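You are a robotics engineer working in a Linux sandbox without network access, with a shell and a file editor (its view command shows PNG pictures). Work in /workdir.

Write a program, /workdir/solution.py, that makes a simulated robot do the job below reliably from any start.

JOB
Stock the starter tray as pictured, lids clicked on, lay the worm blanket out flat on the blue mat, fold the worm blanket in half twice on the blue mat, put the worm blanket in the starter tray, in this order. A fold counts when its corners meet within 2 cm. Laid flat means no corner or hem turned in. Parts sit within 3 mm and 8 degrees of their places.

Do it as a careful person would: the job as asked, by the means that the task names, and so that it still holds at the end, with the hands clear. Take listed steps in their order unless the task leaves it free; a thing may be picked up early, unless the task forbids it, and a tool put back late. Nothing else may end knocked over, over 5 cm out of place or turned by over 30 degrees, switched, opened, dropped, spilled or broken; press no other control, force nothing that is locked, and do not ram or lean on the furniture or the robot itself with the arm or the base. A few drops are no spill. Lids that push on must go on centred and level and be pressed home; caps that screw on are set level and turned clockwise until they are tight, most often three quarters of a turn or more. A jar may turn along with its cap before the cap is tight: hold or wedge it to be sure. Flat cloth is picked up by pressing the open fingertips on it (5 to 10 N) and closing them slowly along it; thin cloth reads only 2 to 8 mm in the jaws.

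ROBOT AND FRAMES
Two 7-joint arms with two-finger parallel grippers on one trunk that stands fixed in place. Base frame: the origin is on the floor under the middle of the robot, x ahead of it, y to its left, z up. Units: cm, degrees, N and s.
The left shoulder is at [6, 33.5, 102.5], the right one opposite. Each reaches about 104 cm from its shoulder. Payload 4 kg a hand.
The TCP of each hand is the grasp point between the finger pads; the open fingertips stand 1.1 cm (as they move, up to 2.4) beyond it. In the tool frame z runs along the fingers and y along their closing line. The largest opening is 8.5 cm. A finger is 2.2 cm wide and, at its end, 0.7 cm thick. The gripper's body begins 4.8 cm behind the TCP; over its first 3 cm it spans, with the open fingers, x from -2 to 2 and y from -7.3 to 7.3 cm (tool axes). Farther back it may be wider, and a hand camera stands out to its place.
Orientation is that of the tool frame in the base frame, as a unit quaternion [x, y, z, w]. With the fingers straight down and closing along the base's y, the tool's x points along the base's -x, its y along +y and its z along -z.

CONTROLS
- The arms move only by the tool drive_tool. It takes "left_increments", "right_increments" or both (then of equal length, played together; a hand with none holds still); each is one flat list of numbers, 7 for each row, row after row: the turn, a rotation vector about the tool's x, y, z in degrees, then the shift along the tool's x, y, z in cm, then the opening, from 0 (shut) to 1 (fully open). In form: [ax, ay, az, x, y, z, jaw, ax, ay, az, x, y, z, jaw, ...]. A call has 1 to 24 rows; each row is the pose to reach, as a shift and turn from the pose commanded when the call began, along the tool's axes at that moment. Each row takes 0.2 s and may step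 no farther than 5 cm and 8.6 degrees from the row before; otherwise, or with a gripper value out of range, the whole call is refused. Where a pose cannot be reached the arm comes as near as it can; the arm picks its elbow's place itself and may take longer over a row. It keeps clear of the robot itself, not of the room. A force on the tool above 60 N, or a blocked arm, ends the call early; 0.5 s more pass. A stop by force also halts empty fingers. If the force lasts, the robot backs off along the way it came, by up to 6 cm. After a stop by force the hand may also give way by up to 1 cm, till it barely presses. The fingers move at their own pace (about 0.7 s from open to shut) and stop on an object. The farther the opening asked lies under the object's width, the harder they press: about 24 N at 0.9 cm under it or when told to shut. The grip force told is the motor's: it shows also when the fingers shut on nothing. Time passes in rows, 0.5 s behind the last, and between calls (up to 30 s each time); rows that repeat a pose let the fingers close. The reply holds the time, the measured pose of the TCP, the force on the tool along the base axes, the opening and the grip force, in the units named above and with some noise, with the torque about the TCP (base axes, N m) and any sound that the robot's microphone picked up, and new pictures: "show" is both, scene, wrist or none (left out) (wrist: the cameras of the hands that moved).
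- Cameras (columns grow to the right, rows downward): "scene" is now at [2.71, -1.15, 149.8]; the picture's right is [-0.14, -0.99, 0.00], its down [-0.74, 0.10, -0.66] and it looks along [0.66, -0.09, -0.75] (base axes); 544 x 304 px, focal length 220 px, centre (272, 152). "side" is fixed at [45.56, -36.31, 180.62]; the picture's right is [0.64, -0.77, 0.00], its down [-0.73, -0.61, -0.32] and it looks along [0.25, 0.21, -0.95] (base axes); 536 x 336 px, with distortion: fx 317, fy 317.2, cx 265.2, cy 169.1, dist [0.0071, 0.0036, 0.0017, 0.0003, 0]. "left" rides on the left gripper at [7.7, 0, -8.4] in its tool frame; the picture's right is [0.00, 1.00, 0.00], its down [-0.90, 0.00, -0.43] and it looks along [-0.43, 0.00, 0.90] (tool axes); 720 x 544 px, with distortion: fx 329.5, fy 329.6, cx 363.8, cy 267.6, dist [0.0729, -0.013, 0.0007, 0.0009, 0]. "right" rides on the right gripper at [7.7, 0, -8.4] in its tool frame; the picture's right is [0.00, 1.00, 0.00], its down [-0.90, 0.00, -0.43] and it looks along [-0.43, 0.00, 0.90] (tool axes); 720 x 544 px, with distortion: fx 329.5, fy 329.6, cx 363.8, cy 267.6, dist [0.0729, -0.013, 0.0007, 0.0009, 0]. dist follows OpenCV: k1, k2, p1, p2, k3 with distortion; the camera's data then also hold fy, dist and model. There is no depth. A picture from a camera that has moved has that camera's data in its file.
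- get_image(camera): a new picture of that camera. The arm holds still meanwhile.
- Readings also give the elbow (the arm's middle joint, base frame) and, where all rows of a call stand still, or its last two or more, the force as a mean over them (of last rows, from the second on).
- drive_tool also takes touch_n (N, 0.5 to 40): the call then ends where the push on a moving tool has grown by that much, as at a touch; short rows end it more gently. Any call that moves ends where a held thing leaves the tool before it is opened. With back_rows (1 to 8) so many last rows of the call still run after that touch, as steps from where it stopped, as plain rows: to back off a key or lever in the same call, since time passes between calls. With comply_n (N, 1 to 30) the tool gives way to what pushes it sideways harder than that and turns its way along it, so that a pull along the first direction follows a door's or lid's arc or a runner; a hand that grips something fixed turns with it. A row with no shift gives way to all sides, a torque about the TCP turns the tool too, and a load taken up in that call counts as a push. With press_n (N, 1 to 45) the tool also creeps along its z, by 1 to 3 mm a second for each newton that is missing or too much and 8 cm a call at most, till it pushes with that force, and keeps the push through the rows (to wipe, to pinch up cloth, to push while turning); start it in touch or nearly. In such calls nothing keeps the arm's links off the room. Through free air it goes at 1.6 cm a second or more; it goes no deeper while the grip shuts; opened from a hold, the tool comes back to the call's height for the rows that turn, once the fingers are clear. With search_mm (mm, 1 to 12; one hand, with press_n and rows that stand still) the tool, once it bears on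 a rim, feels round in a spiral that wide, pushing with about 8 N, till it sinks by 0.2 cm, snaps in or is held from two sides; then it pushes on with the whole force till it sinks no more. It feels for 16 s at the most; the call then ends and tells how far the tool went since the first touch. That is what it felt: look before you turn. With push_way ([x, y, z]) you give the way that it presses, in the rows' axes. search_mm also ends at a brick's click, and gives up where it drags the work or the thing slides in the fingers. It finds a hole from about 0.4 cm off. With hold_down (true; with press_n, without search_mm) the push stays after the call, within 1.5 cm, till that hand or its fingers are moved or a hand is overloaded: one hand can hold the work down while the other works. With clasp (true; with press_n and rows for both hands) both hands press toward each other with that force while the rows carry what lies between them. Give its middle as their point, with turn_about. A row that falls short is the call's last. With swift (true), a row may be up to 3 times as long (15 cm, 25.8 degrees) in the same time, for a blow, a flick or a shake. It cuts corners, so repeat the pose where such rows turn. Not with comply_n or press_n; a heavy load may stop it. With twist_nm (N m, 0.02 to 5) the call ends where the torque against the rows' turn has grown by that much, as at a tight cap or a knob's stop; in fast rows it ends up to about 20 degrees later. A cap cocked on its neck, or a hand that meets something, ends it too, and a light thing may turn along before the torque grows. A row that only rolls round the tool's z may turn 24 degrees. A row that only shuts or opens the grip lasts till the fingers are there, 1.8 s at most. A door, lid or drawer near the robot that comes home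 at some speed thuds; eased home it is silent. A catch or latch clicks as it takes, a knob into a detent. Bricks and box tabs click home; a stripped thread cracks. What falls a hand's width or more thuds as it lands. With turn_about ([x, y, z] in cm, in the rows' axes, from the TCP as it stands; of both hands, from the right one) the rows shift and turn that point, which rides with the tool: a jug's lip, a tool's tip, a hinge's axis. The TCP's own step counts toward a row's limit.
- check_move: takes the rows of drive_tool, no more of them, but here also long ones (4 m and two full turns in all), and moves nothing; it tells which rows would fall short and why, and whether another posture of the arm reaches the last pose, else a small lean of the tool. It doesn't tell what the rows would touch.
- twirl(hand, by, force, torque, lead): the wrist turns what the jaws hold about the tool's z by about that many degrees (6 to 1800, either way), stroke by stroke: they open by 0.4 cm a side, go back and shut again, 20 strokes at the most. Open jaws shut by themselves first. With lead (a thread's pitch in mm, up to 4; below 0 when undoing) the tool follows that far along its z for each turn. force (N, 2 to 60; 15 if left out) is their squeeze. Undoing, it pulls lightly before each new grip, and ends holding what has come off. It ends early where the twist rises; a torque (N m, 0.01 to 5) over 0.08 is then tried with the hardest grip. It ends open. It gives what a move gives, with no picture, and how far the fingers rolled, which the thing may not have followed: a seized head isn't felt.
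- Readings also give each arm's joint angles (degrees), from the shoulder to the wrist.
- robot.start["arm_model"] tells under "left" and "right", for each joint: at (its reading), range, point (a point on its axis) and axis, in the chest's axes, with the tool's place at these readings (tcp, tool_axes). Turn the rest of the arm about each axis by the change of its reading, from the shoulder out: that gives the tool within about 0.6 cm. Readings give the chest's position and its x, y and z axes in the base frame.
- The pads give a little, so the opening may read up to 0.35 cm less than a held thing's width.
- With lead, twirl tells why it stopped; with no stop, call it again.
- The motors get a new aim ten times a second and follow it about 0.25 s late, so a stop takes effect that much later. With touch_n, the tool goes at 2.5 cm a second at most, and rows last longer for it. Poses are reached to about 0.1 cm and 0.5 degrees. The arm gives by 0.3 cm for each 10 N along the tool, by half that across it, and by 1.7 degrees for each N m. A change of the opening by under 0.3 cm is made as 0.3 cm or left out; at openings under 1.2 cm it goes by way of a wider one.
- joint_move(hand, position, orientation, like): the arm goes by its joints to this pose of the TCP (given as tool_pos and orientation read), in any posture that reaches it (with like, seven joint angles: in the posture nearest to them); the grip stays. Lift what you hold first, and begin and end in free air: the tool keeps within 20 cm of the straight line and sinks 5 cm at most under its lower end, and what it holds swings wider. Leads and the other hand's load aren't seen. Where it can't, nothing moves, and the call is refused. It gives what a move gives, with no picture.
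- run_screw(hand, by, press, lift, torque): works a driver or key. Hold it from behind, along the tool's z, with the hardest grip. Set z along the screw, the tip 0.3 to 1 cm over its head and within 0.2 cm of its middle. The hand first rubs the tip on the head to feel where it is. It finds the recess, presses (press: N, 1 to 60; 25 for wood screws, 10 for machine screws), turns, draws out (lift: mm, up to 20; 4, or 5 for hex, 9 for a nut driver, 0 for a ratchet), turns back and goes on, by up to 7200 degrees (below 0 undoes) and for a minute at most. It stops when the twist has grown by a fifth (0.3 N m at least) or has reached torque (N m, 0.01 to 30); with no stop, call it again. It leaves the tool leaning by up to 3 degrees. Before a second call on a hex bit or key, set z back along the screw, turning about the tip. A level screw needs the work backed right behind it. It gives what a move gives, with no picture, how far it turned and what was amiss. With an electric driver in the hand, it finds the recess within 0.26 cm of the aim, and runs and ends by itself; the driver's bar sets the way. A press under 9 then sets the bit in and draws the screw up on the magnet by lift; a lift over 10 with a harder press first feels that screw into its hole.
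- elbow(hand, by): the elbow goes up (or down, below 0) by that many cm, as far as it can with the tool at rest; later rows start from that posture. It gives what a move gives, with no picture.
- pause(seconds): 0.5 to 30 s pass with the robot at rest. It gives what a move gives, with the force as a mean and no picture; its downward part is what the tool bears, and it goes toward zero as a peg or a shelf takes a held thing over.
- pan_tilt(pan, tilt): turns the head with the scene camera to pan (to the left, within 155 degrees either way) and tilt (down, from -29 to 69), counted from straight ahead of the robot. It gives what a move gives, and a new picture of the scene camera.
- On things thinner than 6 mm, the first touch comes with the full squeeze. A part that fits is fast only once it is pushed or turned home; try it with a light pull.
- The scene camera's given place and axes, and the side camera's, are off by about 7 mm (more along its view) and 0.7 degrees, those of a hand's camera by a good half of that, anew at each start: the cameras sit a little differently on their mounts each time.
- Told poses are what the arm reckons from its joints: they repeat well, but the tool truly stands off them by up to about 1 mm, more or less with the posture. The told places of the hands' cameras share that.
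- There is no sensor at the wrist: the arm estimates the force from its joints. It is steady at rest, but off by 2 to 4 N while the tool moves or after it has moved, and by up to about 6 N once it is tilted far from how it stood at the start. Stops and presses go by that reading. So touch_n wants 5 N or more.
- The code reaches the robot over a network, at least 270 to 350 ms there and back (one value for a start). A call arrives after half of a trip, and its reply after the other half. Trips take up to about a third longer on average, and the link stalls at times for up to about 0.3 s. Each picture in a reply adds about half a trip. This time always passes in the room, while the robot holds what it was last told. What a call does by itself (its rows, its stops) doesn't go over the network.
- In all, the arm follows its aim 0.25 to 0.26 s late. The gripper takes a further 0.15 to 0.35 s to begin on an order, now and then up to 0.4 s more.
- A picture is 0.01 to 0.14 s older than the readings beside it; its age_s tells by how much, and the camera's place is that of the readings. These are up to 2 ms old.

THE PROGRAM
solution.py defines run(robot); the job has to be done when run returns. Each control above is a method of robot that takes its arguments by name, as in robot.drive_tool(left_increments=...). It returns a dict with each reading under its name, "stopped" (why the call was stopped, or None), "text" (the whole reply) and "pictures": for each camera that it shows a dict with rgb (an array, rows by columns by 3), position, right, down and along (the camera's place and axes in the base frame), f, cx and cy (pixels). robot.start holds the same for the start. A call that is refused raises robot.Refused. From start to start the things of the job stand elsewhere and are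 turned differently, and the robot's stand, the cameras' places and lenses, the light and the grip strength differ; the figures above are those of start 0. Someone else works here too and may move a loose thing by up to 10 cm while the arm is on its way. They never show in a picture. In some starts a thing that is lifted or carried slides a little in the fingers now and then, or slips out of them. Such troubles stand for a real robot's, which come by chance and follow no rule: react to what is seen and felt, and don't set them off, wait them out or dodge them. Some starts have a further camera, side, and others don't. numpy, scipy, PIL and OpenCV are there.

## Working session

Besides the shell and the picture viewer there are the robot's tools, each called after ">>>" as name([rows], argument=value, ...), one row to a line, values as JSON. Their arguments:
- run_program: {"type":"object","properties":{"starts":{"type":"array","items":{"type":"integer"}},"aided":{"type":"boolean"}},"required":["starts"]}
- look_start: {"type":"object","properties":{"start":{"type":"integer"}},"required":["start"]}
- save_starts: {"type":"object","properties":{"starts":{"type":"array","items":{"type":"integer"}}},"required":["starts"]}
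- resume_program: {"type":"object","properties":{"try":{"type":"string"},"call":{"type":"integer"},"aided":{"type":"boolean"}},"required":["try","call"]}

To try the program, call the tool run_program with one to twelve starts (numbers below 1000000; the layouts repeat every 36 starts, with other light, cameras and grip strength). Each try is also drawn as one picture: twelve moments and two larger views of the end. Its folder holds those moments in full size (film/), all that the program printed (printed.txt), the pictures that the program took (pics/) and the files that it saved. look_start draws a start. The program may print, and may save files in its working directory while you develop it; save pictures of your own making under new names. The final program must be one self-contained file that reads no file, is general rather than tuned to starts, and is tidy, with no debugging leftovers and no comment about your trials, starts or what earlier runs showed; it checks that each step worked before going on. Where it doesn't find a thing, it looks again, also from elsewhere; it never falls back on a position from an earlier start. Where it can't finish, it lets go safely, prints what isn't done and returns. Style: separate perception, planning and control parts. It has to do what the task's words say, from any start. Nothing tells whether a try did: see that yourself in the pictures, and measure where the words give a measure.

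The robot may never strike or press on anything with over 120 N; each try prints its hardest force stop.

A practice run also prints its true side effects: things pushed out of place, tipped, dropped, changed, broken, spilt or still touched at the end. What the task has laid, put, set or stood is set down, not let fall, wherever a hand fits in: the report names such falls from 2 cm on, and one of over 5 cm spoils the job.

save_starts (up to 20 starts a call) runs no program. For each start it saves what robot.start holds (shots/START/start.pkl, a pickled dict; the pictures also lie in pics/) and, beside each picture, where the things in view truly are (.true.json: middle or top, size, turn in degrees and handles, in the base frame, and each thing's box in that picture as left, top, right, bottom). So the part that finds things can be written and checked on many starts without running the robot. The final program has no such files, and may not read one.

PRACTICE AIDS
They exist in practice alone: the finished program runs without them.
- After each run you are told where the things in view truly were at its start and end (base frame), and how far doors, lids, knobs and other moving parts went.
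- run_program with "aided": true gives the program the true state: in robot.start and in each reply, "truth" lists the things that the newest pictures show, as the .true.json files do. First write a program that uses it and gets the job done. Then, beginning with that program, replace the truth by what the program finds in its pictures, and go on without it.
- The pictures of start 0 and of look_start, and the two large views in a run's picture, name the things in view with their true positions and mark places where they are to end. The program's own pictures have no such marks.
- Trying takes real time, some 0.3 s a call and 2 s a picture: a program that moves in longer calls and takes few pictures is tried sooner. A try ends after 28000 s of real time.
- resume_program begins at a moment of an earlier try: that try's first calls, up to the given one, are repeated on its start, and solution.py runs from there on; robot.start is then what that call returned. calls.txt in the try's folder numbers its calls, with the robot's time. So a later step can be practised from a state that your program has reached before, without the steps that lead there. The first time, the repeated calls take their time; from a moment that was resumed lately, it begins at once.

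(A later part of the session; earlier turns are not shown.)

```bash
cd /workdir; for s in 84 85 86 87 88 89 90 91 92 93 94 95; do echo == $s; grep -E "TRUE|SEEN|PAT|edge|breadth|trouble|done" runs/035_start$s/log.txt | grep -vE "TRUE (wipe|unro|OPEN|SPREAD)" | cut -c1-170 | tail -n 400 | grep -E "PAT|breadth|trouble|done|splay|@ edge" ; done | head -250
```

```text
== 84
@ SEEN t54 cover 0.237 len [9.6, 24.4, 14.0, 28.1] skew 2.7 gap [8.1, 24.0] mis [17.6, 17.7, 9.6] splay 14.48 at [65.0, 13.8] -2
@ SEEN t136 cover 0.513 len [21.6, 40.1, 19.7, 33.0] skew 3.8 gap [13.0, 18.0] mis [12.5, 21.6, 21.6] splay 27.68 at [61.7, 8.1] -1
@ SEEN t186 cover 0.837 len [26.4, 34.3, 26.2, 33.3] skew 1.9 gap [3.1, 7.3] mis [3.9, 15.8, 15.8] splay 34.65 at [70.9, 10.4] -1 true [5.4, 0.4, 0.4, 1.0] tin [0.0, 0.4,
@ SEEN t201 cover 0.901 len [26.3, 35.9, 27.0, 35.2] skew 1.3 gap [3.7, 4.8] mis [3.6, 17.4, 17.4] splay 36.42 at [68.1, 8.8] 1 true [3.7, 2.9, 0.2, 0.7] tin [-0.4, 1.8, 
@ SEEN t220 cover 0.928 len [26.6, 34.7, 27.2, 36.8] skew 0.3 gap [1.6, 3.2] mis [2.5, 18.3, 18.3] splay 38.42 at [70.1, 8.3] 1 true [0.2, 1.1, 0.4, 0.5] tin [-0.4, 0.7, 
@ SEEN t236 cover 0.950 len [26.9, 35.6, 27.3, 37.0] skew 1.6 gap [2.0, 2.9] mis [1.8, 18.5, 18.5] splay 39.07 at [68.9, 7.8] 0 true [0.8, 1.0, 0.2, 0.3] tin [-0.2, 0.7, 
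@ SEEN t250 cover 0.847 len [26.8, 34.1, 27.2, 35.3] skew 1.6 gap [5.2, 8.4] mis [5.1, 16.8, 16.8] splay 37.23 at [68.7, 6.2] -0 true [4.9, 3.9, 0.2, 0.5] tin [-0.2, 0.1,
@ SEEN t267 cover 0.926 len [26.9, 34.0, 27.3, 37.2] skew 1.5 gap [2.4, 5.0] mis [3.2, 18.7, 18.7] splay 39.31 at [70.1, 6.8] 0 true [0.6, 2.8, 0.3, 0.5] tin [-0.3, 0.2, 
@ SEEN t282 cover 0.977 len [27.1, 35.9, 27.2, 37.0] skew 1.0 gap [0.9, 1.2] mis [1.3, 18.5, 18.5] splay 39.45 at [68.7, 7.6] 0 true [0.5, 1.2, 0.3, 0.5] tin [-0.2, -0.4,
@ SEEN t298 cover 0.998 len [27.4, 36.2, 27.2, 37.7] skew 0.8 gap [0.4, 1.4] mis [1.0, 19.2, 19.2] splay 40.65 at [69.9, 8.1] 0 true [0.4, 0.7, 0.2, 0.4] tin [-0.2, -0.4,
@ SEEN t313 cover 0.994 len [27.0, 37.0, 27.2, 37.3] skew 0.5 gap [0.8, 1.0] mis [0.7, 18.8, 18.8] splay 39.53 at [68.7, 8.1] -0 true [0.1, 0.3, 0.4, 0.4] tin [-0.3, -0.4
@ edge [82.25  8.68] -> [82.39  8.68]
@ edge [55.18  8.43] -> [55.24  8.43]
@ SEEN t356 cover 0.504 len [27.3, 18.6, 27.5, 18.6] skew 0.1 gap [0.6, 19.5] mis [18.6, 0.9, 13.6] splay 28.16 at [68.8, 5.4] 1
@ edge [68.99 14.93] -> [68.99 15.37]
@ edge [68.99 14.37] -> [69.   13.69]
@ edge [68.99 15.37] -> [68.99 14.97]
@ edge [69.   13.97] -> [69.   13.31]
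trouble: stopped in row 3 (left hand): the held thing left the tool
@ SEEN t406 cover 0.452 len [26.9, 17.6, 27.8, 18.0] skew 0.1 gap [3.2, 20.3] mis [19.6, 2.8, 13.9] splay 27.43 at [68.9, 4.8] 0
@ SEEN t418 cover 0.448 len [26.7, 17.7, 27.7, 18.1] skew 0.0 gap [3.4, 20.3] mis [19.5, 2.9, 13.8] splay 27.04 at [68.8, 4.8] 0
@ SEEN t429 cover 0.450 len [26.8, 17.6, 27.8, 18.2] skew 0.1 gap [3.3, 20.3] mis [19.6, 2.9, 13.9] splay 27.15 at [68.8, 4.8] 1
@ SEEN t441 cover 0.449 len [26.7, 17.6, 27.8, 18.2] skew 0.0 gap [3.4, 20.3] mis [19.6, 2.9, 13.9] splay 27.09 at [68.8, 4.8] -0
@ SEEN t452 cover 0.449 len [26.8, 17.6, 27.6, 18.2] skew 0.1 gap [3.3, 20.3] mis [19.6, 2.9, 13.7] splay 27.17 at [68.8, 4.8] 0
trouble: the corners of the first fold would not meet
@ SEEN t473 cover 0.450 len [26.9, 17.5, 27.7, 18.3] skew 0.2 gap [3.2, 20.3] mis [19.7, 2.9, 13.8] splay 27.42 at [68.8, 4.8] 0
@ SEEN t594 cover 0.556 len [19.3, 48.0, 26.9, 46.3] skew 10.3 gap [22.2, 14.4] mis [21.4, 29.5, 29.5] splay 43.65 at [61.9, 2.8] -3
@ SEEN t648 cover 0.869 len [23.0, 35.8, 26.0, 36.2] skew 0.9 gap [1.2, 4.5] mis [4.2, 17.7, 17.7] splay 33.13 at [71.4, 9.6] -3 true [1.4, 0.8, 0.4, 0.9] tin [-0.2, 0.5,
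trouble: stopped in row 2 (left hand): the held thing left the tool
@ SEEN t697 cover 0.887 len [28.4, 33.5, 25.7, 37.7] skew 1.2 gap [3.3, 4.7] mis [3.7, 19.2, 19.2] splay 42.01 at [70.4, 9.0] -1 true [3.4, 0.5, 0.6, 0.4] tin [-0.2, 0.2,
@ SEEN t713 cover 0.959 len [27.3, 36.9, 26.0, 36.8] skew 0.9 gap [0.9, 1.5] mis [1.2, 18.4, 18.4] splay 39.45 at [68.5, 9.2] -1 true [0.9, 1.3, 1.2, 0.4] tin [0.2, 0.5, 
@ SEEN t730 cover 0.983 len [27.2, 36.7, 26.7, 37.5] skew 0.4 gap [0.9, 1.2] mis [0.9, 19.0, 19.0] splay 39.98 at [70.3, 9.4] -1 true [0.4, 1.0, 0.5, 0.5] tin [-0.0, 0.1,
@ SEEN t743 cover 0.980 len [27.1, 36.6, 26.8, 37.5] skew 0.2 gap [1.4, 1.8] mis [1.2, 19.0, 19.0] splay 39.88 at [70.4, 9.4] -1 true [0.4, 0.8, 0.6, 0.4] tin [0.1, -0.5,
@ SEEN t759 cover 0.992 len [27.0, 37.1, 27.0, 37.5] skew 0.4 gap [0.8, 1.1] mis [0.9, 19.0, 19.0] splay 39.76 at [69.1, 8.1] -2 true [0.5, 0.8, 0.2, 0.5] tin [0.1, -0.5,
@ SEEN t771 cover 0.981 len [27.0, 36.9, 27.0, 37.5] skew 0.5 gap [1.9, 2.2] mis [1.6, 19.0, 19.0] splay 39.76 at [69.2, 7.9] -2 true [0.5, 1.7, 0.2, 0.4] tin [0.1, -0.5,
@ SEEN t788 cover 0.998 len [27.2, 37.1, 27.0, 37.4] skew 0.3 gap [0.4, 0.3] mis [0.3, 18.9, 18.9] splay 39.90 at [68.6, 8.1] -2 true [0.4, 0.4, 0.4, 0.4] tin [0.1, -0.5,
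@ edge [82.14  8.28] -> [82.24  8.28]
@ edge [55.05  8.9 ] -> [55.05  8.9 ]
@ SEEN t830 cover 0.503 len [27.6, 18.4, 27.6, 18.6] skew 0.3 gap [1.0, 19.5] mis [18.8, 1.0, 13.7] splay 28.75 at [69.1, 5.2] -1
@ edge [69.73 14.65] -> [69.75 15.19]
@ edge [69.72 14.19] -> [69.72 14.33]
@ edge [69.75 15.19] -> [69.75 15.05]
@ edge [69.71 14.05] -> [69.72 14.33]
@ breadth 25.2
@ edge [69.12 -3.85] -> [69.13 -3.57]
@ SEEN t913 cover 0.255 len [13.6, 18.7, 14.1, 18.6] skew 0.4 gap [0.3, 20.1] mis [18.6, 13.7, 0.3] splay 0.84 at [65.1, 5.2] 1
@ PAT
@ SEEN t932 cover 0.256 len [13.6, 18.8, 14.1, 18.6] skew 0.3 gap [0.3, 20.1] mis [18.6, 13.7, 0.3] splay 0.96 at [65.1, 5.2] 1
@ edge [58.01 12.34] -> [58.21 12.34]
@ edge [59.96 14.58] -> [59.95 14.9 ]
@ edge [58.32 -2.02] -> [58.6  -2.01]
@ edge [60.36 -4.17] -> [60.36 -4.13]
@ SEEN t971 cover 0.251 len [14.3, 18.6, 13.7, 18.3] skew 0.3 gap [1.3, 20.5] mis [18.9, 13.6, 1.4] splay 2.18 at [77.8, -26.9] 1
done
@ SEEN t993 cover 0.252 len [14.6, 18.6, 13.7, 18.2] skew 0.4 gap [1.5, 20.4] mis [19.0, 13.6, 1.5] splay 2.73 at [77.8, -26.8] 1
@ SEEN t1070 cover 0.560 len [15.5, 46.6, 23.2, 49.6] skew 0.7 gap [17.0, 14.0] mis [16.4, 31.1, 31.1] splay 47.03 at [60.3, 2.5] 1
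@ SEEN t1126 cover 0.877 len [23.0, 37.7, 27.6, 33.6] skew 0.2 gap [1.7, 4.7] mis [4.2, 19.2, 19.2] splay 30.13 at [71.0, 10.0] -3 true [0.5, 0.3, 1.6, 1.2] tin [0.6, -0.
trouble: stopped in row 4 (left hand): the held thing left the tool
@ SEEN t1165 cover 0.862 len [22.5, 35.1, 27.5, 36.6] skew 0.0 gap [1.8, 4.6] mis [4.7, 18.1, 18.1] splay 33.04 at [71.1, 9.5] -4 true [0.8, 0.2, 2.1, 0.1] tin [0.5, -0.0
@ SEEN t1182 cover 0.931 len [25.1, 37.0, 26.7, 36.3] skew 1.3 gap [0.9, 2.1] mis [2.1, 18.5, 18.5] splay 35.87 at [68.4, 9.2] -1 true [0.3, 0.4, 1.4, 0.5] tin [-0.1, -0.
    t.folder.done=t.folder.openings=t.folder.body=0; t.folder.work(); log('done'); note(t.arms,'END')
    steps[self.done]()
== 85
@ SEEN t55 cover 0.245 len [12.2, 26.7, 15.3, 20.3] skew 0.9 gap [7.5, 22.4] mis [16.9, 15.1, 8.2] splay 2.85 at [66.1, 7.3] -38
@ SEEN t173 cover 0.572 len [20.4, 43.9, 21.9, 33.0] skew 0.3 gap [8.8, 12.9] mis [8.4, 25.4, 25.4] splay 26.19 at [61.9, 6.2] 2
@ SEEN t229 cover 0.940 len [25.4, 36.6, 27.8, 36.5] skew 0.9 gap [1.4, 1.9] mis [1.8, 18.1, 18.1] splay 36.44 at [69.7, 11.0] -3 true [1.0, 1.1, 0.9, 0.5] tin [-0.5, 0.2
@ SEEN t245 cover 0.995 len [27.0, 37.3, 27.2, 36.8] skew 0.7 gap [0.3, 0.5] mis [0.6, 18.8, 18.8] splay 39.08 at [67.9, 10.1] -2 true [0.4, 0.2, 0.3, 0.5] tin [-0.4, -0.
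@ edge [81.55 10.32] -> [81.67 10.31]
@ edge [54.45 10.73] -> [54.35 10.73]
@ SEEN t284 cover 0.508 len [27.3, 18.8, 27.6, 18.6] skew 0.4 gap [0.3, 19.3] mis [18.6, 0.5, 13.7] splay 28.16 at [68.4, 5.4] 0
@ edge [68.81 14.84] -> [68.81 15.  ]
@ edge [68.8 14. ] -> [68.81 14.56]
@ edge [68.81 15.  ] -> [68.81 14.86]
@ edge [68.8  13.86] -> [68.81 14.64]
@ breadth 24.6
@ edge [68.57 -3.87] -> [68.57 -3.99]
@ SEEN t369 cover 0.255 len [13.8, 19.0, 13.6, 18.6] skew 0.1 gap [0.8, 20.8] mis [18.6, 13.7, 0.6] splay 1.25 at [64.5, 5.3] 1
@ PAT
@ SEEN t389 cover 0.254 len [13.7, 19.0, 13.8, 18.6] skew 0.0 gap [0.9, 20.8] mis [18.6, 13.6, 0.7] splay 0.97 at [64.5, 5.3] 2
@ edge [57.59 12.38] -> [57.55 12.38]
@ edge [59.58 14.59] -> [59.58 14.65]
@ edge [57.7  -2.19] -> [58.08 -2.19]
@ edge [59.72 -4.38] -> [59.71 -4.28]
trouble: the fingers did not catch the blanket as they should
@ SEEN t430 cover 0.239 len [13.5, 19.3, 12.7, 18.7] skew 0.5 gap [1.8, 20.2] mis [18.5, 14.6, 1.4] splay 0.81 at [65.2, 5.4] 2
@ PAT
@ SEEN t450 cover 0.240 len [13.5, 19.5, 12.7, 18.6] skew 0.5 gap [1.9, 20.2] mis [18.6, 14.6, 1.4] splay 0.77 at [65.2, 5.4] 3
@ edge [57.89 12.12] -> [58.16 12.14]
@ edge [59.72 14.46] -> [59.72 14.46]
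@ edge [58.97 -2.96] -> [60.21 -2.87]
@ edge [61.12 -5.01] -> [61.06 -4.21]
trouble: the fingers did not catch the blanket as they should
@ SEEN t490 cover 0.221 len [15.1, 19.6, 9.7, 18.7] skew 2.9 gap [2.5, 20.5] mis [18.5, 17.6, 4.2] splay 3.75 at [65.7, 5.6] 2
trouble: the blanket does not lie as it should
@ SEEN t500 cover 0.221 len [15.3, 19.7, 9.6, 18.7] skew 3.0 gap [2.7, 20.5] mis [18.5, 17.7, 4.3] splay 4.15 at [65.7, 5.6] 2
@ SEEN t631 cover 0.503 len [17.3, 41.8, 21.4, 34.4] skew 2.0 gap [12.7, 14.9] mis [12.1, 23.3, 23.3] splay 25.37 at [58.5, 9.9] 2
@ edge [49.96 29.39] -> [50.93 28.61]
trouble: stopped in row 20 (right hand): the held thing left the tool
@ SEEN t693 cover 0.701 len [21.5, 39.6, 27.5, 34.5] skew 3.5 gap [9.0, 9.6] mis [6.9, 21.1, 21.1] splay 29.26 at [73.1, 11.2] -8 true [5.5, 8.9, 0.8, 0.9] tin [-0.0, -0.
@ SEEN t712 cover 0.801 len [18.2, 37.8, 27.8, 36.9] skew 6.2 gap [4.8, 10.0] mis [9.0, 19.3, 19.3] splay 29.51 at [69.6, 9.2] -3 true [1.9, 0.6, 1.1, 0.7] tin [0.2, -0.3
@ SEEN t731 cover 0.865 len [19.9, 37.5, 30.3, 37.5] skew 4.3 gap [5.0, 7.8] mis [7.3, 19.0, 19.0] splay 31.62 at [71.2, 8.9] -5 true [1.7, 0.5, 3.0, 0.4] tin [0.6, -0.3,
@ SEEN t747 cover 0.932 len [24.2, 37.3, 27.6, 36.5] skew 2.6 gap [2.2, 3.3] mis [3.0, 18.8, 18.8] splay 34.98 at [69.3, 8.5] -4 true [0.8, 0.3, 0.4, 0.3] tin [-0.3, -0.3
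@ SEEN t765 cover 0.950 len [25.7, 37.1, 27.5, 37.3] skew 1.4 gap [2.8, 3.0] mis [2.5, 18.8, 18.8] splay 37.84 at [70.1, 8.8] -2 true [1.2, 1.3, 0.3, 0.4] tin [0.3, -0.3,
@ SEEN t780 cover 0.843 len [22.3, 35.8, 27.6, 37.6] skew 2.4 gap [5.3, 10.6] mis [4.9, 19.1, 19.1] splay 34.04 at [71.5, 8.2] -3 true [1.3, 4.9, 0.6, 0.5] tin [0.4, -0.2
@ SEEN t797 cover 0.906 len [22.5, 37.3, 27.7, 37.1] skew 4.1 gap [2.1, 5.1] mis [4.7, 18.8, 18.8] splay 33.62 at [70.1, 8.2] -4 true [0.7, 0.2, 0.4, 0.2] tin [0.0, 0.0, 
@ SEEN t816 cover 0.914 len [23.0, 36.9, 28.1, 37.4] skew 4.2 gap [2.5, 4.5] mis [4.2, 18.9, 18.9] splay 34.59 at [70.7, 8.5] -2 true [1.2, 0.1, 0.9, 0.3] tin [0.3, -0.2,
@ SEEN t832 cover 0.688 len [17.5, 37.1, 27.6, 37.2] skew 4.5 gap [7.3, 17.8] mis [9.7, 18.7, 18.7] splay 29.52 at [73.4, 7.8] -3
@ SEEN t850 cover 0.747 len [16.9, 38.0, 27.4, 36.8] skew 5.2 gap [2.8, 13.4] mis [10.3, 19.5, 19.5] splay 28.59 at [72.0, 7.6] -5 true [0.5, 2.1, 2.0, 0.3] tin [-0.3, -0
@ SEEN t867 cover 0.768 len [17.7, 37.7, 27.6, 37.7] skew 4.8 gap [3.2, 13.3] mis [9.5, 19.2, 19.2] splay 30.31 at [72.3, 7.7] -3 true [0.9, 2.6, 1.6, 0.3] tin [0.0, -0.3
@ SEEN t885 cover 0.563 len [17.7, 32.2, 27.1, 38.0] skew 4.2 gap [13.4, 24.7] mis [11.2, 19.5, 19.5] splay 30.72 at [74.6, 7.9] -6
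@ SEEN t903 cover 0.704 len [16.8, 36.5, 27.3, 37.5] skew 5.8 gap [4.6, 15.5] mis [10.4, 19.0, 19.0] splay 29.54 at [72.5, 7.4] -7 true [1.3, 4.1, 2.7, 0.5] tin [-0.3, -0
@ SEEN t920 cover 0.718 len [17.8, 36.0, 27.3, 37.9] skew 4.6 gap [5.9, 16.1] mis [9.4, 19.4, 19.4] splay 30.68 at [72.9, 7.4] -5 true [0.9, 5.3, 2.2, 0.3] tin [-0.1, -0.
trouble: stopped in row 7 (right hand): the held thing left the tool
trouble: stopped in row 7 (right hand): the held thing left the tool
@ SEEN t958 cover 0.366 len [21.6, 24.6, 19.7, 27.0] skew 0.1 gap [13.3, 14.9] mis [12.6, 12.3, 12.3] splay 21.23 at [69.8, 8.0] 6
    steps[self.done]()
== 86
@ SEEN t52 cover 0.233 len [9.6, 27.2, 17.2, 20.9] skew 0.4 gap [6.3, 21.3] mis [17.6, 17.7, 8.7] splay 3.71 at [72.2, 12.8] -28
@ edge [52.83  0.24] -> [52.88  0.33]
@ edge [54.68 12.65] -> [54.49 12.25]
@ edge [55.73 -2.86] -> [55.87 -2.57]
@ SEEN t273 cover 0.546 len [21.3, 43.6, 18.6, 45.7] skew 6.7 gap [14.3, 12.5] mis [10.4, 27.2, 27.2] splay 44.04 at [61.1, 5.3] -1
@ SEEN t322 cover 0.772 len [26.4, 31.4, 26.6, 32.4] skew 5.1 gap [3.4, 10.2] mis [5.8, 13.9, 13.9] splay 33.80 at [71.4, 9.6] -2 true [1.5, 2.9, 0.8, 1.7] tin [0.0, 1.8,
@ SEEN t339 cover 0.870 len [26.1, 32.8, 27.1, 34.1] skew 4.1 gap [1.5, 3.4] mis [4.4, 15.6, 15.6] splay 34.84 at [69.5, 6.7] -4 true [1.3, 2.9, 0.6, 0.8] tin [0.2, 0.8, 
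@ SEEN t358 cover 0.910 len [27.0, 31.9, 27.2, 36.1] skew 2.7 gap [1.0, 5.8] mis [5.3, 17.6, 17.6] splay 38.30 at [70.5, 6.7] -3 true [1.2, 3.1, 0.1, 0.5] tin [-0.1, 0.7,
@ SEEN t374 cover 0.930 len [27.3, 32.5, 27.2, 37.8] skew 4.9 gap [1.3, 4.9] mis [4.7, 19.3, 19.3] splay 40.53 at [69.6, 6.3] -3 true [0.9, 4.1, 0.2, 0.6] tin [-0.1, 0.4,
@ SEEN t391 cover 0.789 len [27.6, 29.8, 27.2, 36.8] skew 6.2 gap [8.1, 16.0] mis [7.4, 18.3, 18.3] splay 39.91 at [69.8, 4.1] -3 true [4.4, 7.6, 0.2, 0.6] tin [-0.1, -0.
@ SEEN t409 cover 0.841 len [28.5, 30.4, 27.1, 37.2] skew 6.3 gap [3.8, 9.7] mis [6.8, 18.7, 18.7] splay 41.68 at [68.4, 4.6] -1 true [3.3, 0.6, 0.5, 0.6] tin [-0.1, -0.2
@ SEEN t428 cover 0.909 len [26.8, 30.9, 27.6, 38.7] skew 4.4 gap [2.1, 5.0] mis [6.3, 20.2, 20.2] splay 40.79 at [70.6, 5.7] -1 true [2.3, 1.1, 1.2, 0.4] tin [-0.3, 0.4,
@ SEEN t446 cover 0.938 len [27.5, 33.1, 27.2, 36.9] skew 2.6 gap [1.4, 3.9] mis [4.1, 18.4, 18.4] splay 39.83 at [69.4, 6.5] -2 true [0.5, 1.4, 0.4, 0.3] tin [-0.3, 0.6,
@ SEEN t463 cover 0.953 len [27.6, 33.0, 27.4, 38.0] skew 3.2 gap [1.0, 3.7] mis [4.2, 19.5, 19.5] splay 41.07 at [70.3, 6.9] -1 true [0.5, 1.3, 0.3, 0.3] tin [-0.3, 0.7,
@ SEEN t478 cover 0.838 len [28.1, 29.3, 27.4, 37.1] skew 5.5 gap [4.6, 11.2] mis [7.9, 18.6, 18.6] splay 40.97 at [70.3, 4.7] -1 true [4.7, 2.5, 0.2, 0.3] tin [-0.1, 0.1
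@ SEEN t497 cover 0.904 len [27.2, 35.7, 27.3, 36.5] skew 0.6 gap [4.7, 6.1] mis [3.8, 18.0, 18.0] splay 38.98 at [68.1, 5.9] 0 true [2.4, 0.8, 0.8, 0.4] tin [-0.2, -0.5,
@ SEEN t515 cover 0.968 len [27.2, 35.2, 27.4, 37.5] skew 0.6 gap [1.8, 3.3] mis [2.0, 19.0, 19.0] splay 40.07 at [70.3, 7.0] -0 true [0.2, 0.8, 0.8, 0.3] tin [-0.2, -0.0
@ SEEN t531 cover 0.981 len [27.0, 36.0, 27.2, 36.9] skew 0.1 gap [0.6, 1.2] mis [1.2, 18.4, 18.4] splay 39.21 at [68.5, 8.1] -1 true [0.1, 0.9, 0.3, 0.2] tin [-0.2, 0.1,
@ SEEN t549 cover 0.955 len [27.2, 35.4, 27.1, 37.0] skew 0.3 gap [2.7, 4.2] mis [2.5, 18.5, 18.5] splay 39.57 at [68.8, 8.8] -1 true [0.1, 0.9, 2.3, 0.2] tin [-0.2, 0.2,
@ SEEN t566 cover 0.982 len [27.2, 36.1, 27.1, 36.8] skew 0.3 gap [0.6, 1.1] mis [1.5, 18.3, 18.3] splay 39.32 at [68.0, 8.3] -1 true [0.0, 0.9, 0.3, 0.3] tin [-0.2, 0.1,
trouble: stopped in row 3 (left hand): the held thing left the tool
@ SEEN t616 cover 0.878 len [28.5, 34.0, 25.5, 37.4] skew 0.1 gap [4.4, 5.1] mis [3.6, 18.9, 18.9] splay 41.73 at [70.6, 8.9] -1 true [2.2, 0.2, 0.7, 0.2] tin [-0.5, 0.3,
@ SEEN t632 cover 0.974 len [27.6, 37.3, 25.8, 37.0] skew 0.9 gap [1.1, 1.7] mis [1.4, 18.8, 18.8] splay 40.14 at [68.3, 8.6] -1 true [0.1, 0.4, 1.0, 0.4] tin [-0.4, 0.1,
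@ SEEN t649 cover 1.008 len [27.5, 37.2, 27.1, 37.4] skew 0.3 gap [0.4, 0.5] mis [1.5, 18.9, 18.9] splay 40.42 at [69.9, 8.8] 0 true [0.2, 0.3, 0.5, 0.3] tin [-0.4, 0.1, 
@ SEEN t664 cover 1.004 len [27.3, 37.4, 27.0, 37.3] skew 0.3 gap [0.4, 0.4] mis [0.8, 18.9, 18.9] splay 39.97 at [68.4, 8.3] -1 true [0.2, 0.1, 0.5, 0.3] tin [-0.4, 0.1,
@ edge [82.02  8.55] -> [82.26  8.55]
@ edge [54.9   8.88] -> [54.74  8.88]
@ SEEN t705 cover 0.505 len [27.5, 18.3, 27.6, 18.8] skew 0.1 gap [0.3, 19.4] mis [18.9, 0.3, 13.7] splay 28.51 at [69.2, 5.5] -0
@ edge [69.36 14.88] -> [69.36 14.94]
@ edge [69.36 13.94] -> [69.36 14.66]
@ breadth 25.7
@ edge [69.38 -3.66] -> [69.38 -3.62]
@ SEEN t776 cover 0.254 len [14.0, 18.3, 13.9, 18.6] skew 0.1 gap [0.3, 20.4] mis [18.9, 13.4, 0.3] splay 1.67 at [65.8, 5.0] 0
@ PAT
@ SEEN t795 cover 0.254 len [14.1, 18.2, 13.8, 18.7] skew 0.1 gap [0.3, 20.5] mis [19.0, 13.5, 0.4] splay 1.88 at [65.7, 5.0] 0
@ edge [58.71 12.02] -> [58.83 12.02]
@ edge [60.71 14.22] -> [60.71 14.26]
@ edge [58.71 -1.79] -> [58.73 -1.79]
@ edge [60.71 -3.99] -> [60.71 -4.11]
@ SEEN t836 cover 0.251 len [13.8, 18.4, 13.7, 18.4] skew 0.6 gap [0.6, 19.9] mis [18.8, 13.6, 0.6] splay 1.24 at [77.3, -26.4] 2
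done
@ SEEN t857 cover 0.251 len [13.8, 18.5, 13.8, 18.4] skew 0.6 gap [0.7, 19.9] mis [18.8, 13.5, 0.6] splay 1.14 at [77.3, -26.5] 2
    t.folder.done=t.folder.openings=t.folder.body=0; t.folder.work(); log('done'); note(t.arms,'END')
    steps[self.done]()
== 87
@ SEEN t53 cover 0.214 len [7.7, 25.8, 14.7, 25.4] skew 1.6 gap [7.0, 21.7] mis [19.5, 19.6, 7.3] splay 10.49 at [72.0, 11.0] -19
@ SEEN t224 cover 0.582 len [20.7, 47.4, 20.3, 47.6] skew 1.8 gap [22.8, 28.6] mis [18.4, 29.1, 29.1] splay 46.26 at [62.3, 3.8] -0
@ SEEN t273 cover 0.885 len [24.6, 36.1, 26.4, 34.9] skew 1.3 gap [1.2, 2.6] mis [2.6, 17.6, 17.6] splay 33.64 at [70.9, 10.4] -2 true [0.9, 0.8, 1.1, 1.4] tin [-0.2, 0.3
@ SEEN t289 cover 0.994 len [27.0, 37.5, 27.3, 36.6] skew 0.5 gap [1.1, 1.1] mis [1.1, 19.0, 19.0] splay 38.89 at [68.7, 10.1] -1 true [0.2, 1.0, 0.2, 0.5] tin [-0.3, -0.
@ SEEN t302 cover 0.973 len [27.0, 36.3, 27.3, 36.8] skew 1.5 gap [2.2, 3.2] mis [2.0, 18.3, 18.3] splay 39.03 at [68.9, 9.7] -1 true [0.4, 2.0, 0.2, 0.6] tin [-0.3, -0.3
@ SEEN t318 cover 0.995 len [26.9, 37.6, 27.2, 36.8] skew 0.9 gap [0.4, 0.6] mis [0.5, 19.1, 19.1] splay 38.87 at [68.1, 9.4] -1 true [0.2, 0.4, 0.1, 0.5] tin [-0.2, -0.4
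@ edge [81.68  9.93] -> [81.76  9.93]
@ edge [54.63  9.89] -> [54.59  9.89]
@ SEEN t360 cover 0.509 len [28.0, 18.7, 27.5, 18.5] skew 0.5 gap [0.9, 19.2] mis [18.7, 0.8, 14.1] splay 29.55 at [69.3, 5.1] -1
@ edge [69.67 14.48] -> [69.67 14.5 ]
@ edge [69.67 13.5 ] -> [69.67 14.16]
@ breadth 24.7
@ edge [69.59 -4.13] -> [69.6  -3.93]
trouble: the fingers did not catch the blanket as they should
@ SEEN t434 cover 0.449 len [24.6, 17.9, 25.7, 18.3] skew 0.2 gap [0.8, 19.3] mis [19.3, 2.7, 11.8] splay 22.78 at [69.2, 5.4] 2
@ SEEN t447 cover 0.451 len [24.3, 18.1, 26.0, 18.3] skew 0.5 gap [0.9, 19.3] mis [19.1, 3.0, 12.1] splay 22.27 at [69.2, 5.4] 2
@ SEEN t458 cover 0.452 len [24.3, 18.2, 26.0, 18.3] skew 0.5 gap [0.8, 19.3] mis [19.0, 3.0, 12.1] splay 22.30 at [69.2, 5.4] 2
@ SEEN t471 cover 0.451 len [24.3, 18.2, 26.0, 18.3] skew 0.6 gap [0.9, 19.5] mis [19.0, 3.0, 12.1] splay 22.26 at [69.2, 5.4] 2
@ SEEN t483 cover 0.452 len [24.5, 18.3, 25.9, 18.2] skew 0.5 gap [0.7, 19.3] mis [19.0, 2.8, 12.0] splay 22.62 at [69.2, 5.4] 2
trouble: the corners of the first fold would not meet
@ SEEN t503 cover 0.452 len [24.4, 18.2, 26.0, 18.3] skew 0.3 gap [0.7, 19.3] mis [19.0, 2.9, 12.1] splay 22.43 at [69.2, 5.5] 2
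@ SEEN t585 cover 0.544 len [15.7, 43.0, 22.4, 38.7] skew 3.5 gap [15.2, 12.9] mis [14.6, 24.5, 24.5] splay 30.83 at [61.1, 8.1] 1
@ SEEN t638 cover 0.908 len [24.8, 36.9, 25.6, 36.5] skew 2.1 gap [0.9, 2.5] mis [2.4, 18.4, 18.4] splay 35.62 at [71.9, 10.8] -2 true [1.3, 0.2, 0.6, 1.4] tin [-0.4, -0.
@ SEEN t655 cover 0.993 len [27.1, 37.4, 27.1, 36.9] skew 0.4 gap [0.7, 0.7] mis [0.6, 18.9, 18.9] splay 39.26 at [69.0, 10.2] -2 true [0.7, 0.2, 0.3, 0.5] tin [-0.3, -0.
@ edge [82.64 10.46] -> [82.72 10.45]
@ edge [55.57 11.11] -> [55.43 11.11]
@ SEEN t696 cover 0.507 len [27.4, 18.7, 27.7, 18.7] skew 0.3 gap [0.5, 19.4] mis [18.5, 0.5, 13.8] splay 28.47 at [69.2, 5.4] 0
@ edge [69.54 14.86] -> [69.54 14.88]
@ edge [69.54 13.88] -> [69.54 14.46]
@ breadth 25.1
@ edge [69.43 -3.82] -> [69.43 -3.94]
@ SEEN t769 cover 0.258 len [13.8, 18.6, 14.1, 19.3] skew 0.6 gap [0.9, 20.1] mis [18.6, 13.5, 0.8] splay 1.79 at [65.4, 4.8] -1
@ PAT
@ SEEN t788 cover 0.257 len [13.8, 18.5, 14.0, 19.4] skew 0.9 gap [1.1, 20.0] mis [18.7, 13.5, 1.1] splay 1.96 at [65.4, 4.8] -1
@ edge [58.46 12.1 ] -> [58.58 12.1 ]
@ edge [60.47 14.29] -> [60.47 14.33]
@ edge [58.41 -1.98] -> [58.33 -1.98]
@ edge [60.4  -4.19] -> [60.4  -4.55]
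@ SEEN t829 cover 0.249 len [13.5, 18.5, 13.7, 18.7] skew 0.1 gap [0.6, 20.4] mis [18.7, 13.8, 0.5] splay 0.76 at [78.0, -26.6] -1
done
@ SEEN t856 cover 0.249 len [13.6, 18.4, 13.6, 18.9] skew 0.6 gap [0.7, 20.4] mis [18.8, 13.7, 0.6] splay 1.15 at [78.0, -26.6] -1
    t.folder.done=t.folder.openings=t.folder.body=0; t.folder.work(); log('done'); note(t.arms,'END')
    steps[self.done]()
== 88
@ SEEN t51 cover 0.243 len [16.2, 22.9, 11.9, 26.4] skew 2.2 gap [7.9, 20.4] mis [15.3, 15.4, 8.0] splay 13.43 at [66.2, 9.5] 1
@ SEEN t175 cover 0.545 len [23.6, 43.6, 16.9, 36.3] skew 4.1 gap [17.2, 14.1] mis [16.5, 25.1, 25.1] splay 34.02 at [61.9, 5.5] -2
@ SEEN t222 cover 0.894 len [28.8, 36.8, 23.0, 36.5] skew 3.7 gap [3.0, 4.5] mis [4.2, 18.3, 18.3] splay 41.34 at [72.2, 8.8] 6 true [0.3, 1.9, 0.9, 1.3] tin [-0.9, -0.3,
trouble: stopped in row 4 (right hand): the held thing left the tool
@ SEEN t260 cover 0.877 len [26.8, 35.8, 23.7, 34.5] skew 0.3 gap [1.7, 5.1] mis [3.5, 17.3, 17.3] splay 36.36 at [72.2, 9.3] 7 true [0.0, 0.9, 2.9, 2.6] tin [-0.2, -0.4,
@ SEEN t276 cover 0.990 len [27.5, 37.6, 26.8, 36.6] skew 0.2 gap [1.6, 2.1] mis [1.8, 19.1, 19.1] splay 39.48 at [69.9, 9.6] 7 true [0.0, 0.4, 2.6, 0.6] tin [-0.1, -0.3,
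@ SEEN t295 cover 0.947 len [29.1, 37.6, 23.4, 36.7] skew 2.5 gap [1.6, 4.3] mis [3.8, 19.1, 19.1] splay 42.02 at [70.4, 9.8] 9 true [0.0, 1.5, 1.3, 0.6] tin [-0.2, -0.2,
@ SEEN t312 cover 0.982 len [27.6, 37.6, 25.8, 37.1] skew 1.1 gap [0.5, 1.4] mis [1.4, 19.1, 19.1] splay 40.20 at [68.9, 9.8] 5 true [0.1, 0.2, 1.2, 0.4] tin [-0.1, -0.2,
@ SEEN t328 cover 0.997 len [27.6, 37.4, 27.0, 37.4] skew 0.4 gap [1.3, 1.5] mis [1.1, 18.9, 18.9] splay 40.54 at [70.1, 9.8] 3 true [0.2, 0.1, 2.1, 0.3] tin [-0.2, -0.2,
@ SEEN t347 cover 0.946 len [28.8, 37.5, 22.9, 37.6] skew 2.7 gap [1.4, 4.4] mis [4.3, 19.1, 19.1] splay 42.46 at [70.8, 10.0] 4 true [0.2, 1.1, 0.3, 0.2] tin [-0.2, -0.3
@ SEEN t364 cover 0.981 len [27.6, 37.2, 25.8, 37.4] skew 0.7 gap [0.9, 1.7] mis [1.4, 18.9, 18.9] splay 40.58 at [69.3, 9.7] 3 true [0.1, 0.2, 1.1, 0.3] tin [-0.2, -0.2,
@ SEEN t382 cover 0.997 len [27.7, 37.3, 26.3, 37.5] skew 0.9 gap [0.8, 1.1] mis [0.9, 19.0, 19.0] splay 40.83 at [70.1, 9.7] 2 true [0.1, 0.1, 0.9, 0.2] tin [-0.2, -0.2,
@ SEEN t397 cover 0.987 len [27.7, 37.5, 26.0, 37.3] skew 0.6 gap [0.9, 1.5] mis [1.2, 19.0, 19.0] splay 40.48 at [68.5, 9.3] -1 true [0.1, 0.2, 1.0, 0.3] tin [-0.2, -0.2
@ SEEN t416 cover 0.931 len [27.5, 36.6, 25.1, 37.6] skew 0.3 gap [3.6, 5.2] mis [2.9, 19.1, 19.1] splay 40.66 at [69.1, 9.3] -0 true [0.3, 0.6, 1.4, 0.2] tin [-0.1, -0.2
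@ SEEN t435 cover 0.979 len [27.5, 37.0, 27.0, 37.7] skew 0.3 gap [2.4, 2.4] mis [2.2, 19.2, 19.2] splay 40.70 at [70.2, 9.2] 1 true [0.1, 0.3, 1.0, 0.0] tin [-0.1, -0.3,
@ SEEN t509 cover 0.939 len [27.2, 34.5, 26.0, 37.8] skew 1.0 gap [1.2, 3.4] mis [2.7, 19.3, 19.3] splay 40.31 at [70.7, 9.3] -1 true [0.4, 0.6, 1.3, 1.1] tin [-0.1, -0.3
@ SEEN t525 cover 0.992 len [27.4, 37.0, 26.8, 37.5] skew 0.4 gap [0.9, 0.9] mis [0.9, 19.0, 19.0] splay 40.32 at [68.8, 10.3] -1 true [0.2, 0.8, 1.3, 0.2] tin [-0.2, -0.
@ SEEN t538 cover 0.967 len [27.6, 35.3, 26.7, 37.7] skew 1.3 gap [2.0, 3.7] mis [2.0, 19.2, 19.2] splay 40.78 at [69.0, 9.8] -0 true [0.7, 2.0, 1.3, 0.2] tin [-0.2, -0.3
@ SEEN t553 cover 0.993 len [27.5, 36.3, 27.4, 37.4] skew 1.1 gap [1.0, 1.2] mis [1.1, 18.9, 18.9] splay 40.38 at [68.4, 10.2] -0 true [0.1, 0.3, 1.2, 0.8] tin [-0.2, -0.
@ SEEN t574 cover 0.966 len [27.6, 36.5, 27.0, 37.2] skew 0.8 gap [4.0, 4.0] mis [3.9, 18.7, 18.7] splay 40.33 at [67.9, 10.6] -0 true [0.1, 0.3, 1.4, 3.7] tin [-0.1, -0.
@ SEEN t594 cover 1.016 len [27.5, 37.4, 27.5, 37.6] skew 0.1 gap [0.6, 0.5] mis [0.7, 19.1, 19.1] splay 40.49 at [69.7, 10.3] -0 true [0.2, 0.3, 0.3, 0.2] tin [-0.2, -0.
@ edge [83.29 10.44] -> [83.39 10.44]
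@ edge [55.83 10.66] -> [55.69 10.66]
@ SEEN t639 cover 0.513 len [27.8, 18.7, 27.6, 18.7] skew 0.2 gap [0.4, 19.2] mis [18.5, 0.5, 13.9] splay 29.22 at [69.0, 5.7] 0
@ edge [69.11 15.11] -> [69.11 15.25]
@ edge [69.11 14.25] -> [69.11 14.79]
@ breadth 25.4
@ edge [69.24 -3.59] -> [69.24 -3.75]
@ SEEN t707 cover 0.254 len [14.0, 18.2, 13.4, 19.5] skew 1.3 gap [1.2, 20.6] mis [19.0, 13.9, 1.1] splay 2.36 at [65.4, 5.5] 0
trouble: the corners of the folded blanket do not meet
@ SEEN t717 cover 0.254 len [13.9, 18.2, 13.7, 19.5] skew 1.6 gap [1.4, 20.6] mis [19.0, 13.6, 1.0] splay 2.21 at [65.4, 5.5] 0
@ SEEN t786 cover 0.483 len [14.9, 43.4, 23.1, 35.5] skew 3.2 gap [23.2, 13.6] mis [21.9, 24.9, 24.9] splay 25.90 at [60.6, 4.3] -4
@ SEEN t850 cover 0.727 len [22.5, 31.4, 26.3, 33.9] skew 4.6 gap [5.7, 11.7] mis [5.8, 15.4, 15.4] splay 29.84 at [73.5, 9.6] -4 true [4.6, 5.6, 0.2, 0.3] tin [-0.2, 0.3
@ SEEN t905 cover 0.857 len [25.8, 32.0, 25.8, 37.1] skew 2.3 gap [3.5, 5.2] mis [5.2, 18.6, 18.6] splay 37.68 at [69.6, 10.9] 1 true [5.2, 1.5, 1.8, 1.6] tin [1.8, -0.3,
@ SEEN t921 cover 0.883 len [25.8, 33.9, 25.5, 36.9] skew 3.7 gap [2.8, 5.2] mis [3.3, 18.4, 18.4] splay 37.50 at [68.1, 10.3] 0 true [4.1, 3.0, 1.1, 0.5] tin [1.2, 1.3, 
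@ SEEN t940 cover 0.974 len [27.3, 35.7, 27.1, 37.7] skew 1.5 gap [1.5, 3.0] mis [1.6, 19.2, 19.2] splay 40.39 at [69.8, 9.9] 1 true [2.5, 3.0, 0.5, 0.3] tin [1.0, 0.5, -
@ SEEN t957 cover 0.977 len [27.3, 37.5, 26.6, 36.4] skew 1.8 gap [1.9, 1.4] mis [2.0, 19.0, 19.0] splay 39.06 at [68.3, 11.4] 0 true [1.7, 3.5, 0.6, 0.3] tin [0.7, 0.4, 
@ SEEN t971 cover 0.941 len [26.8, 37.6, 26.8, 36.3] skew 1.4 gap [5.2, 4.9] mis [4.7, 19.1, 19.1] splay 38.23 at [68.8, 10.7] 0 true [1.6, 5.9, 0.4, 0.4] tin [0.8, -0.2,
@ SEEN t987 cover 0.984 len [27.0, 37.7, 27.0, 36.0] skew 0.1 gap [0.6, 0.9] mis [1.2, 19.2, 19.2] splay 38.19 at [67.9, 11.0] 0 true [1.1, 0.5, 0.5, 0.3] tin [0.7, -0.4,
@ SEEN t1005 cover 1.000 len [27.1, 37.2, 27.3, 37.3] skew 0.2 gap [1.2, 1.1] mis [1.1, 18.8, 18.8] splay 39.76 at [69.5, 10.5] 1 true [2.2, 0.4, 0.4, 0.3] tin [0.9, -0.4
@ SEEN t1019 cover 0.990 len [27.1, 37.3, 27.3, 37.3] skew 0.1 gap [2.8, 2.8] mis [2.5, 18.8, 18.8] splay 39.71 at [69.4, 10.3] 1 true [3.4, 0.4, 0.4, 0.2] tin [0.3, -0.4
@ SEEN t1037 cover 0.996 len [27.1, 37.1, 27.2, 37.4] skew 0.6 gap [1.4, 1.5] mis [1.4, 18.9, 18.9] splay 39.81 at [70.1, 9.8] 0 true [2.1, 0.4, 0.4, 0.3] tin [0.2, -0.4,
@ SEEN t1051 cover 0.955 len [27.5, 37.5, 27.3, 34.6] skew 3.0 gap [2.2, 4.0] mis [2.6, 19.0, 19.0] splay 37.48 at [69.8, 9.1] 0 true [1.7, 0.7, 0.5, 0.2] tin [-0.5, -0.3
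```

```bash
cd /workdir; cat dev/trace.py | head -120; for r in 030 031 035; do echo RUN $r; for d in runs/${r}_start*; do grep -c "PACK" $d/log.txt | tr '\n' ' '; done; echo; done
```

```text
# ---------------- DEV TRACE
import builtins,sys,pickle,time as _time
np.set_printoptions(precision=2,suppress=True,linewidth=220)
_L=open('log.txt','w')
def log(*a): builtins.print(*a,file=_L,flush=True)
print=log
def _who():
    f=sys._getframe(2); o=[]
    while f and len(o)<3:
        n=f.f_code.co_name
        if n not in('_drive','move','go','look','<lambda>','attempt','rise','view_from','press_down','grip','call','shift','slide','wrapped','step','remaining_steps','<dictcomp>','<listcomp>'): o.append(f'{n}:{f.f_lineno}' if not o else n)
        if n=='run': break
        f=f.f_back
    return '<'.join(o)
LIMIT=4100; DETAIL=False
_run=run
def truth(rep,name='worm blanket'):
    for t in rep.get('truth',[]):
        if t['name']==name: return t
class Trace:
    def __init__(s,r): s.r=r; s.start=r.start; s.Refused=r.Refused; s.n=0; s.t0=_time.time(); s.last=r.start; s.arms=None; s.truth=r.start
    def __getattr__(s,name):
        def call(**kw):
            if _time.time()-s.t0>LIMIT: raise SystemError('out of time')
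            s.n+=1; rep=getattr(s.r,name)(**kw); who=_who()
            if name=='check_move':
                log(f'{s.n} CHECK {who}',rep['text'][:200].replace('\n',' / ')); return rep
            if rep.get('truth'): s.truth=rep
            b=truth(rep); bs=''
            if b and (b['own_corners'],b['lies_open'])!=s.__dict__.get('b'): s.b=(b['own_corners'],b['lies_open']); bs=f" | B {b['own_corners']} open {b['lies_open']} top {b['top_z']}"
            if name=='get_image':
                log(f'{s.n} PIC {who} {kw["camera"]}'+bs)
                pickle.dump(dict(who=who,cam=kw['camera'],truth=rep.get('truth'),mount=s.arms and s.arms.mount),open('meta%03d.pkl'%s.n,'wb'))
                return rep
            s.last=rep; hs=[h for h in HANDS if h+'_increments' in kw or kw.get('hand')==h]
            o=' '.join(f"{h[0]}{np.array(rep[h+'_tool_pos'])} F{np.round(rep[h+'_wrist_force']).astype(int)}{('T%s r%.2f'%(np.array(rep.get(h+'_torque',0)),np.degrees(Rotation.from_quat(rep[h+'_orientation']).as_matrix()[2,1]))) if DETAIL else ''} w{rep[h+'_gripper_width']} g{rep[h+'_grip_force']:.0f}" for h in hs)
            opt={k:v for k,v in kw.items() if k in('touch_n','press_n','search_mm','swift')}
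            extra=[l for l in rep['text'].split('\n') if not l.startswith(('t:','left_','right_','chest','head','stopped','left joints','right joints'))]
            log(f"{s.n} t{rep['t']:.0f}/{_time.time()-s.t0:.0f} {who} {opt or ''} {o}",('STOP '+rep['stopped'][:110].split(';')[0]) if rep['stopped'] else '',('TEXT '+' / '.join(extra)[:260]) if extra else '',bs)
            if name=='drive_tool' and not rep['stopped'] and 'press_n' not in kw:
                for h in hs:
                    R=Rotation.from_quat(s.prev[h+'_orientation']).as_matrix() if 'prev' in s.__dict__ else None
                    if R is not None:
                        e=dist(np.array(s.prev[h+'_tool_pos'])+R@kw[h+'_increments'][-4:-1],rep[h+'_tool_pos'])
                        if e>0.7: log('   SHORT',h,round(e,1),rep[h+'_joint angles'])
            s.prev=rep
            return rep
        return call
def which(robot):
    K=[(52.85,12.69),(44.82,10.34),(51.49,17.3),(43.72,14.29),(43.27,15.67),(53.64,8.77),(44.62,11.04),(50.53,20.01),(53.75,8.04),(45.02,9.46),(43.84,13.92),(52.65,13.62)]
    return int(np.argmin(np.linalg.norm(np.array(K)-robot.start['left_tool_pos'][:2],axis=1)))
def note(arms,tag):
    b=truth(arms.robot.truth)
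    if not b: return log('TRUE',tag,'none')
    c=np.array(b['own_corners']); e=[dist(c[i],c[j]) for i,j in((0,1),(1,2),(2,3),(3,0),(0,2),(1,3))]
    log('TRUE',tag,b['own_corners'],'open',b['lies_open'],'top',b['top_z'],'dist',np.round(e,1).tolist())
    return c
def begin(robot):
    t=Trace(robot); a=Arms(t); t.arms=a; return a

def watch(cls,name,before=None,after=None):
    f=getattr(cls,name)
    def wrapped(s,*a,**k):
        if before: before(s,*a,**k)
        r=f(s,*a,**k)
        if after: after(s,r,*a,**k)
        return r
    setattr(cls,name,wrapped)
def _desc(o):
    if o is None: return 'none'
    sh=Sheet(o); r=lambda x:np.round(x,1).tolist(); b=truth(_R[0].truth) if _R else None; t=''
    if b and o.cover>0.7:
        c=np.array(b['own_corners']); c=c[dist(c[:,None,:2],sh.frame).argmin(0)]; t=f" true {r(dist(c[:,:2],sh.frame))} tin {r(o.depth(c[:,:2]))} z {r(c[:,2]-74.3)}"
    return f"cover {o.cover:.3f} len {r(sh.lengths())} skew {np.ptp(dist(sh.frame[:2],sh.frame[2:])):.1f} gap {r([np.linalg.norm(sh.notch(l)[1]) for l in (sh.lines,sh.whole_lines())])} mis {r([sh.misfit(z) for z in (FLAT,HALVED,QUARTERED)])} splay {sh.splay():.2f} at {r(o.centre)} {sh.angle:.0f}"+t
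_R=[]
def _p(p): return f"{p.hand[0]} {p.kind} {np.round(p.place,1)} in {heading(p.inward):.0f} d{p.depth} yaw {wrap(p.yaw):.0f} op{p.opening} f{p.force}"
def _t(s): return f"t{s.arms.state['t']:.0f}"
def _toes(s): return ' '.join(f"{h[0]}{np.round(s.arms.toe(h),1)} w{s.arms.width(h)}" for h in HANDS)
watch(Arms,'__init__',after=lambda s,r,robot:(setattr(robot,'arms',s),_R.append(robot)))
watch(Stocker,'stock',after=lambda s,r:log('@ STOCKED',_t(s),s.filled))
watch(ClothHands,'find_mat',after=lambda s,r:log('@ MAT',s.mat,s.arms.mount,s.stocker.rings,s.stocker.table))
for _n in('survey','survey_bay'): watch(ClothHands,_n,after=lambda s,r,n=_n:(note(s.arms,n),log('@ SEEN',_t(s),_desc(r))))
watch(ClothHands,'aim',before=lambda s,P:log('@ aim',' | '.join(map(_p,P.values()))))
watch(ClothHands,'close_on',before=lambda s,P:log('@ close',' | '.join(str(np.round(p.place,1)) for p in P.values())),after=lambda s,r,P:(log('@ held',_toes(s)),note(s.arms,'pinched')))
watch(ClothHands,'tauten',after=lambda s,r,*a:log('@ taut %.1f'%s.held_bar().span,_toes(s),[np.round(s.arms.state[h+'_wrist_force']) for h in HANDS]))
watch(ClothHands,'lay',after=lambda s,r,*a:(note(s.arms,'laid'),log('@ laid',_toes(s))))
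watch(Folder,'show_tail',after=lambda s,r,h:(log('@ TAIL',h,np.round(r[0].place,1),'flaw %.1f length %.1f'%(r[0].flaw,r[1]),_toes(s)),note(s.arms,'tail')))
for _n in('open_up','spread','fold_across','fold_again','pack','back_off'): watch(Folder,_n,before=lambda s,*a,n=_n:log('@',n.upper(),_t(s),'call',s.arms.robot.n,*((a[1],) if n=='spread' else ())))
_kind=['']
def _named(n):
    f=globals()[n]
    def g(*a):
        r=f(*a); _kind[0]=n[5:]
        if n=='plan_unrolling': _kind[0]+='_over' if a[4] else '_under'; log('@ DENT',np.round(a[2],1),np.round(a[3],2),'%.2f'%np.linalg.norm(a[3]))
        if n=='plan_dressing': log('@ gap %.2f'%r[0],np.round(r[1].shift,1))
        return r
    globals()[n]=g
for _n in('plan_wipe','plan_unrolling','plan_dressing'): _named(_n)
watch(ClothHands,'stroke',before=lambda s,S:log('@ STROKE',_t(s),'call',s.arms.robot.n,_kind[0],' '.join(f'{h[0]}{np.round(k.place,1)}by{np.round(k.shift,1)}' for h,k in S.items())))
watch(Outline,'setback',after=lambda s,r,*a:log('@ setback %.1f'%r))
watch(Outline,'upper_hems',after=lambda s,r,*a:log('@ upper',[(np.round(a.place).tolist(),np.round(b.place).tolist(),round(300/d)) for a,b,d in r]))
watch(BlanketFinder,'edge',after=lambda s,r,v,p,i:log('@ edge',np.round(p,2),'->',r))
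watch(ClothHands,'unpinch',before=lambda s,h:log('@ unpinch',_toes(s)))
watch(Folder,'__init__',after=lambda s,r,a,st:setattr(a.robot,'folder',s))
watch(BlanketFinder,'breadth',after=lambda s,r,*a:log('@ breadth %.1f'%r))

def run(robot):
    import traceback
    try: main(robot)
    except Exception: log(traceback.format_exc()); builtins.print('CRASH',traceback.format_exc().strip().split('\n')[-1])
RUN 030
2 2 2 2 0 2 2 2 2 4 2 0 
RUN 031
2 1 0 0 0 1 1 0 1 1 1 1 
RUN 035
1 2 1 1 0 1 3 0 1 2 1 1 
```

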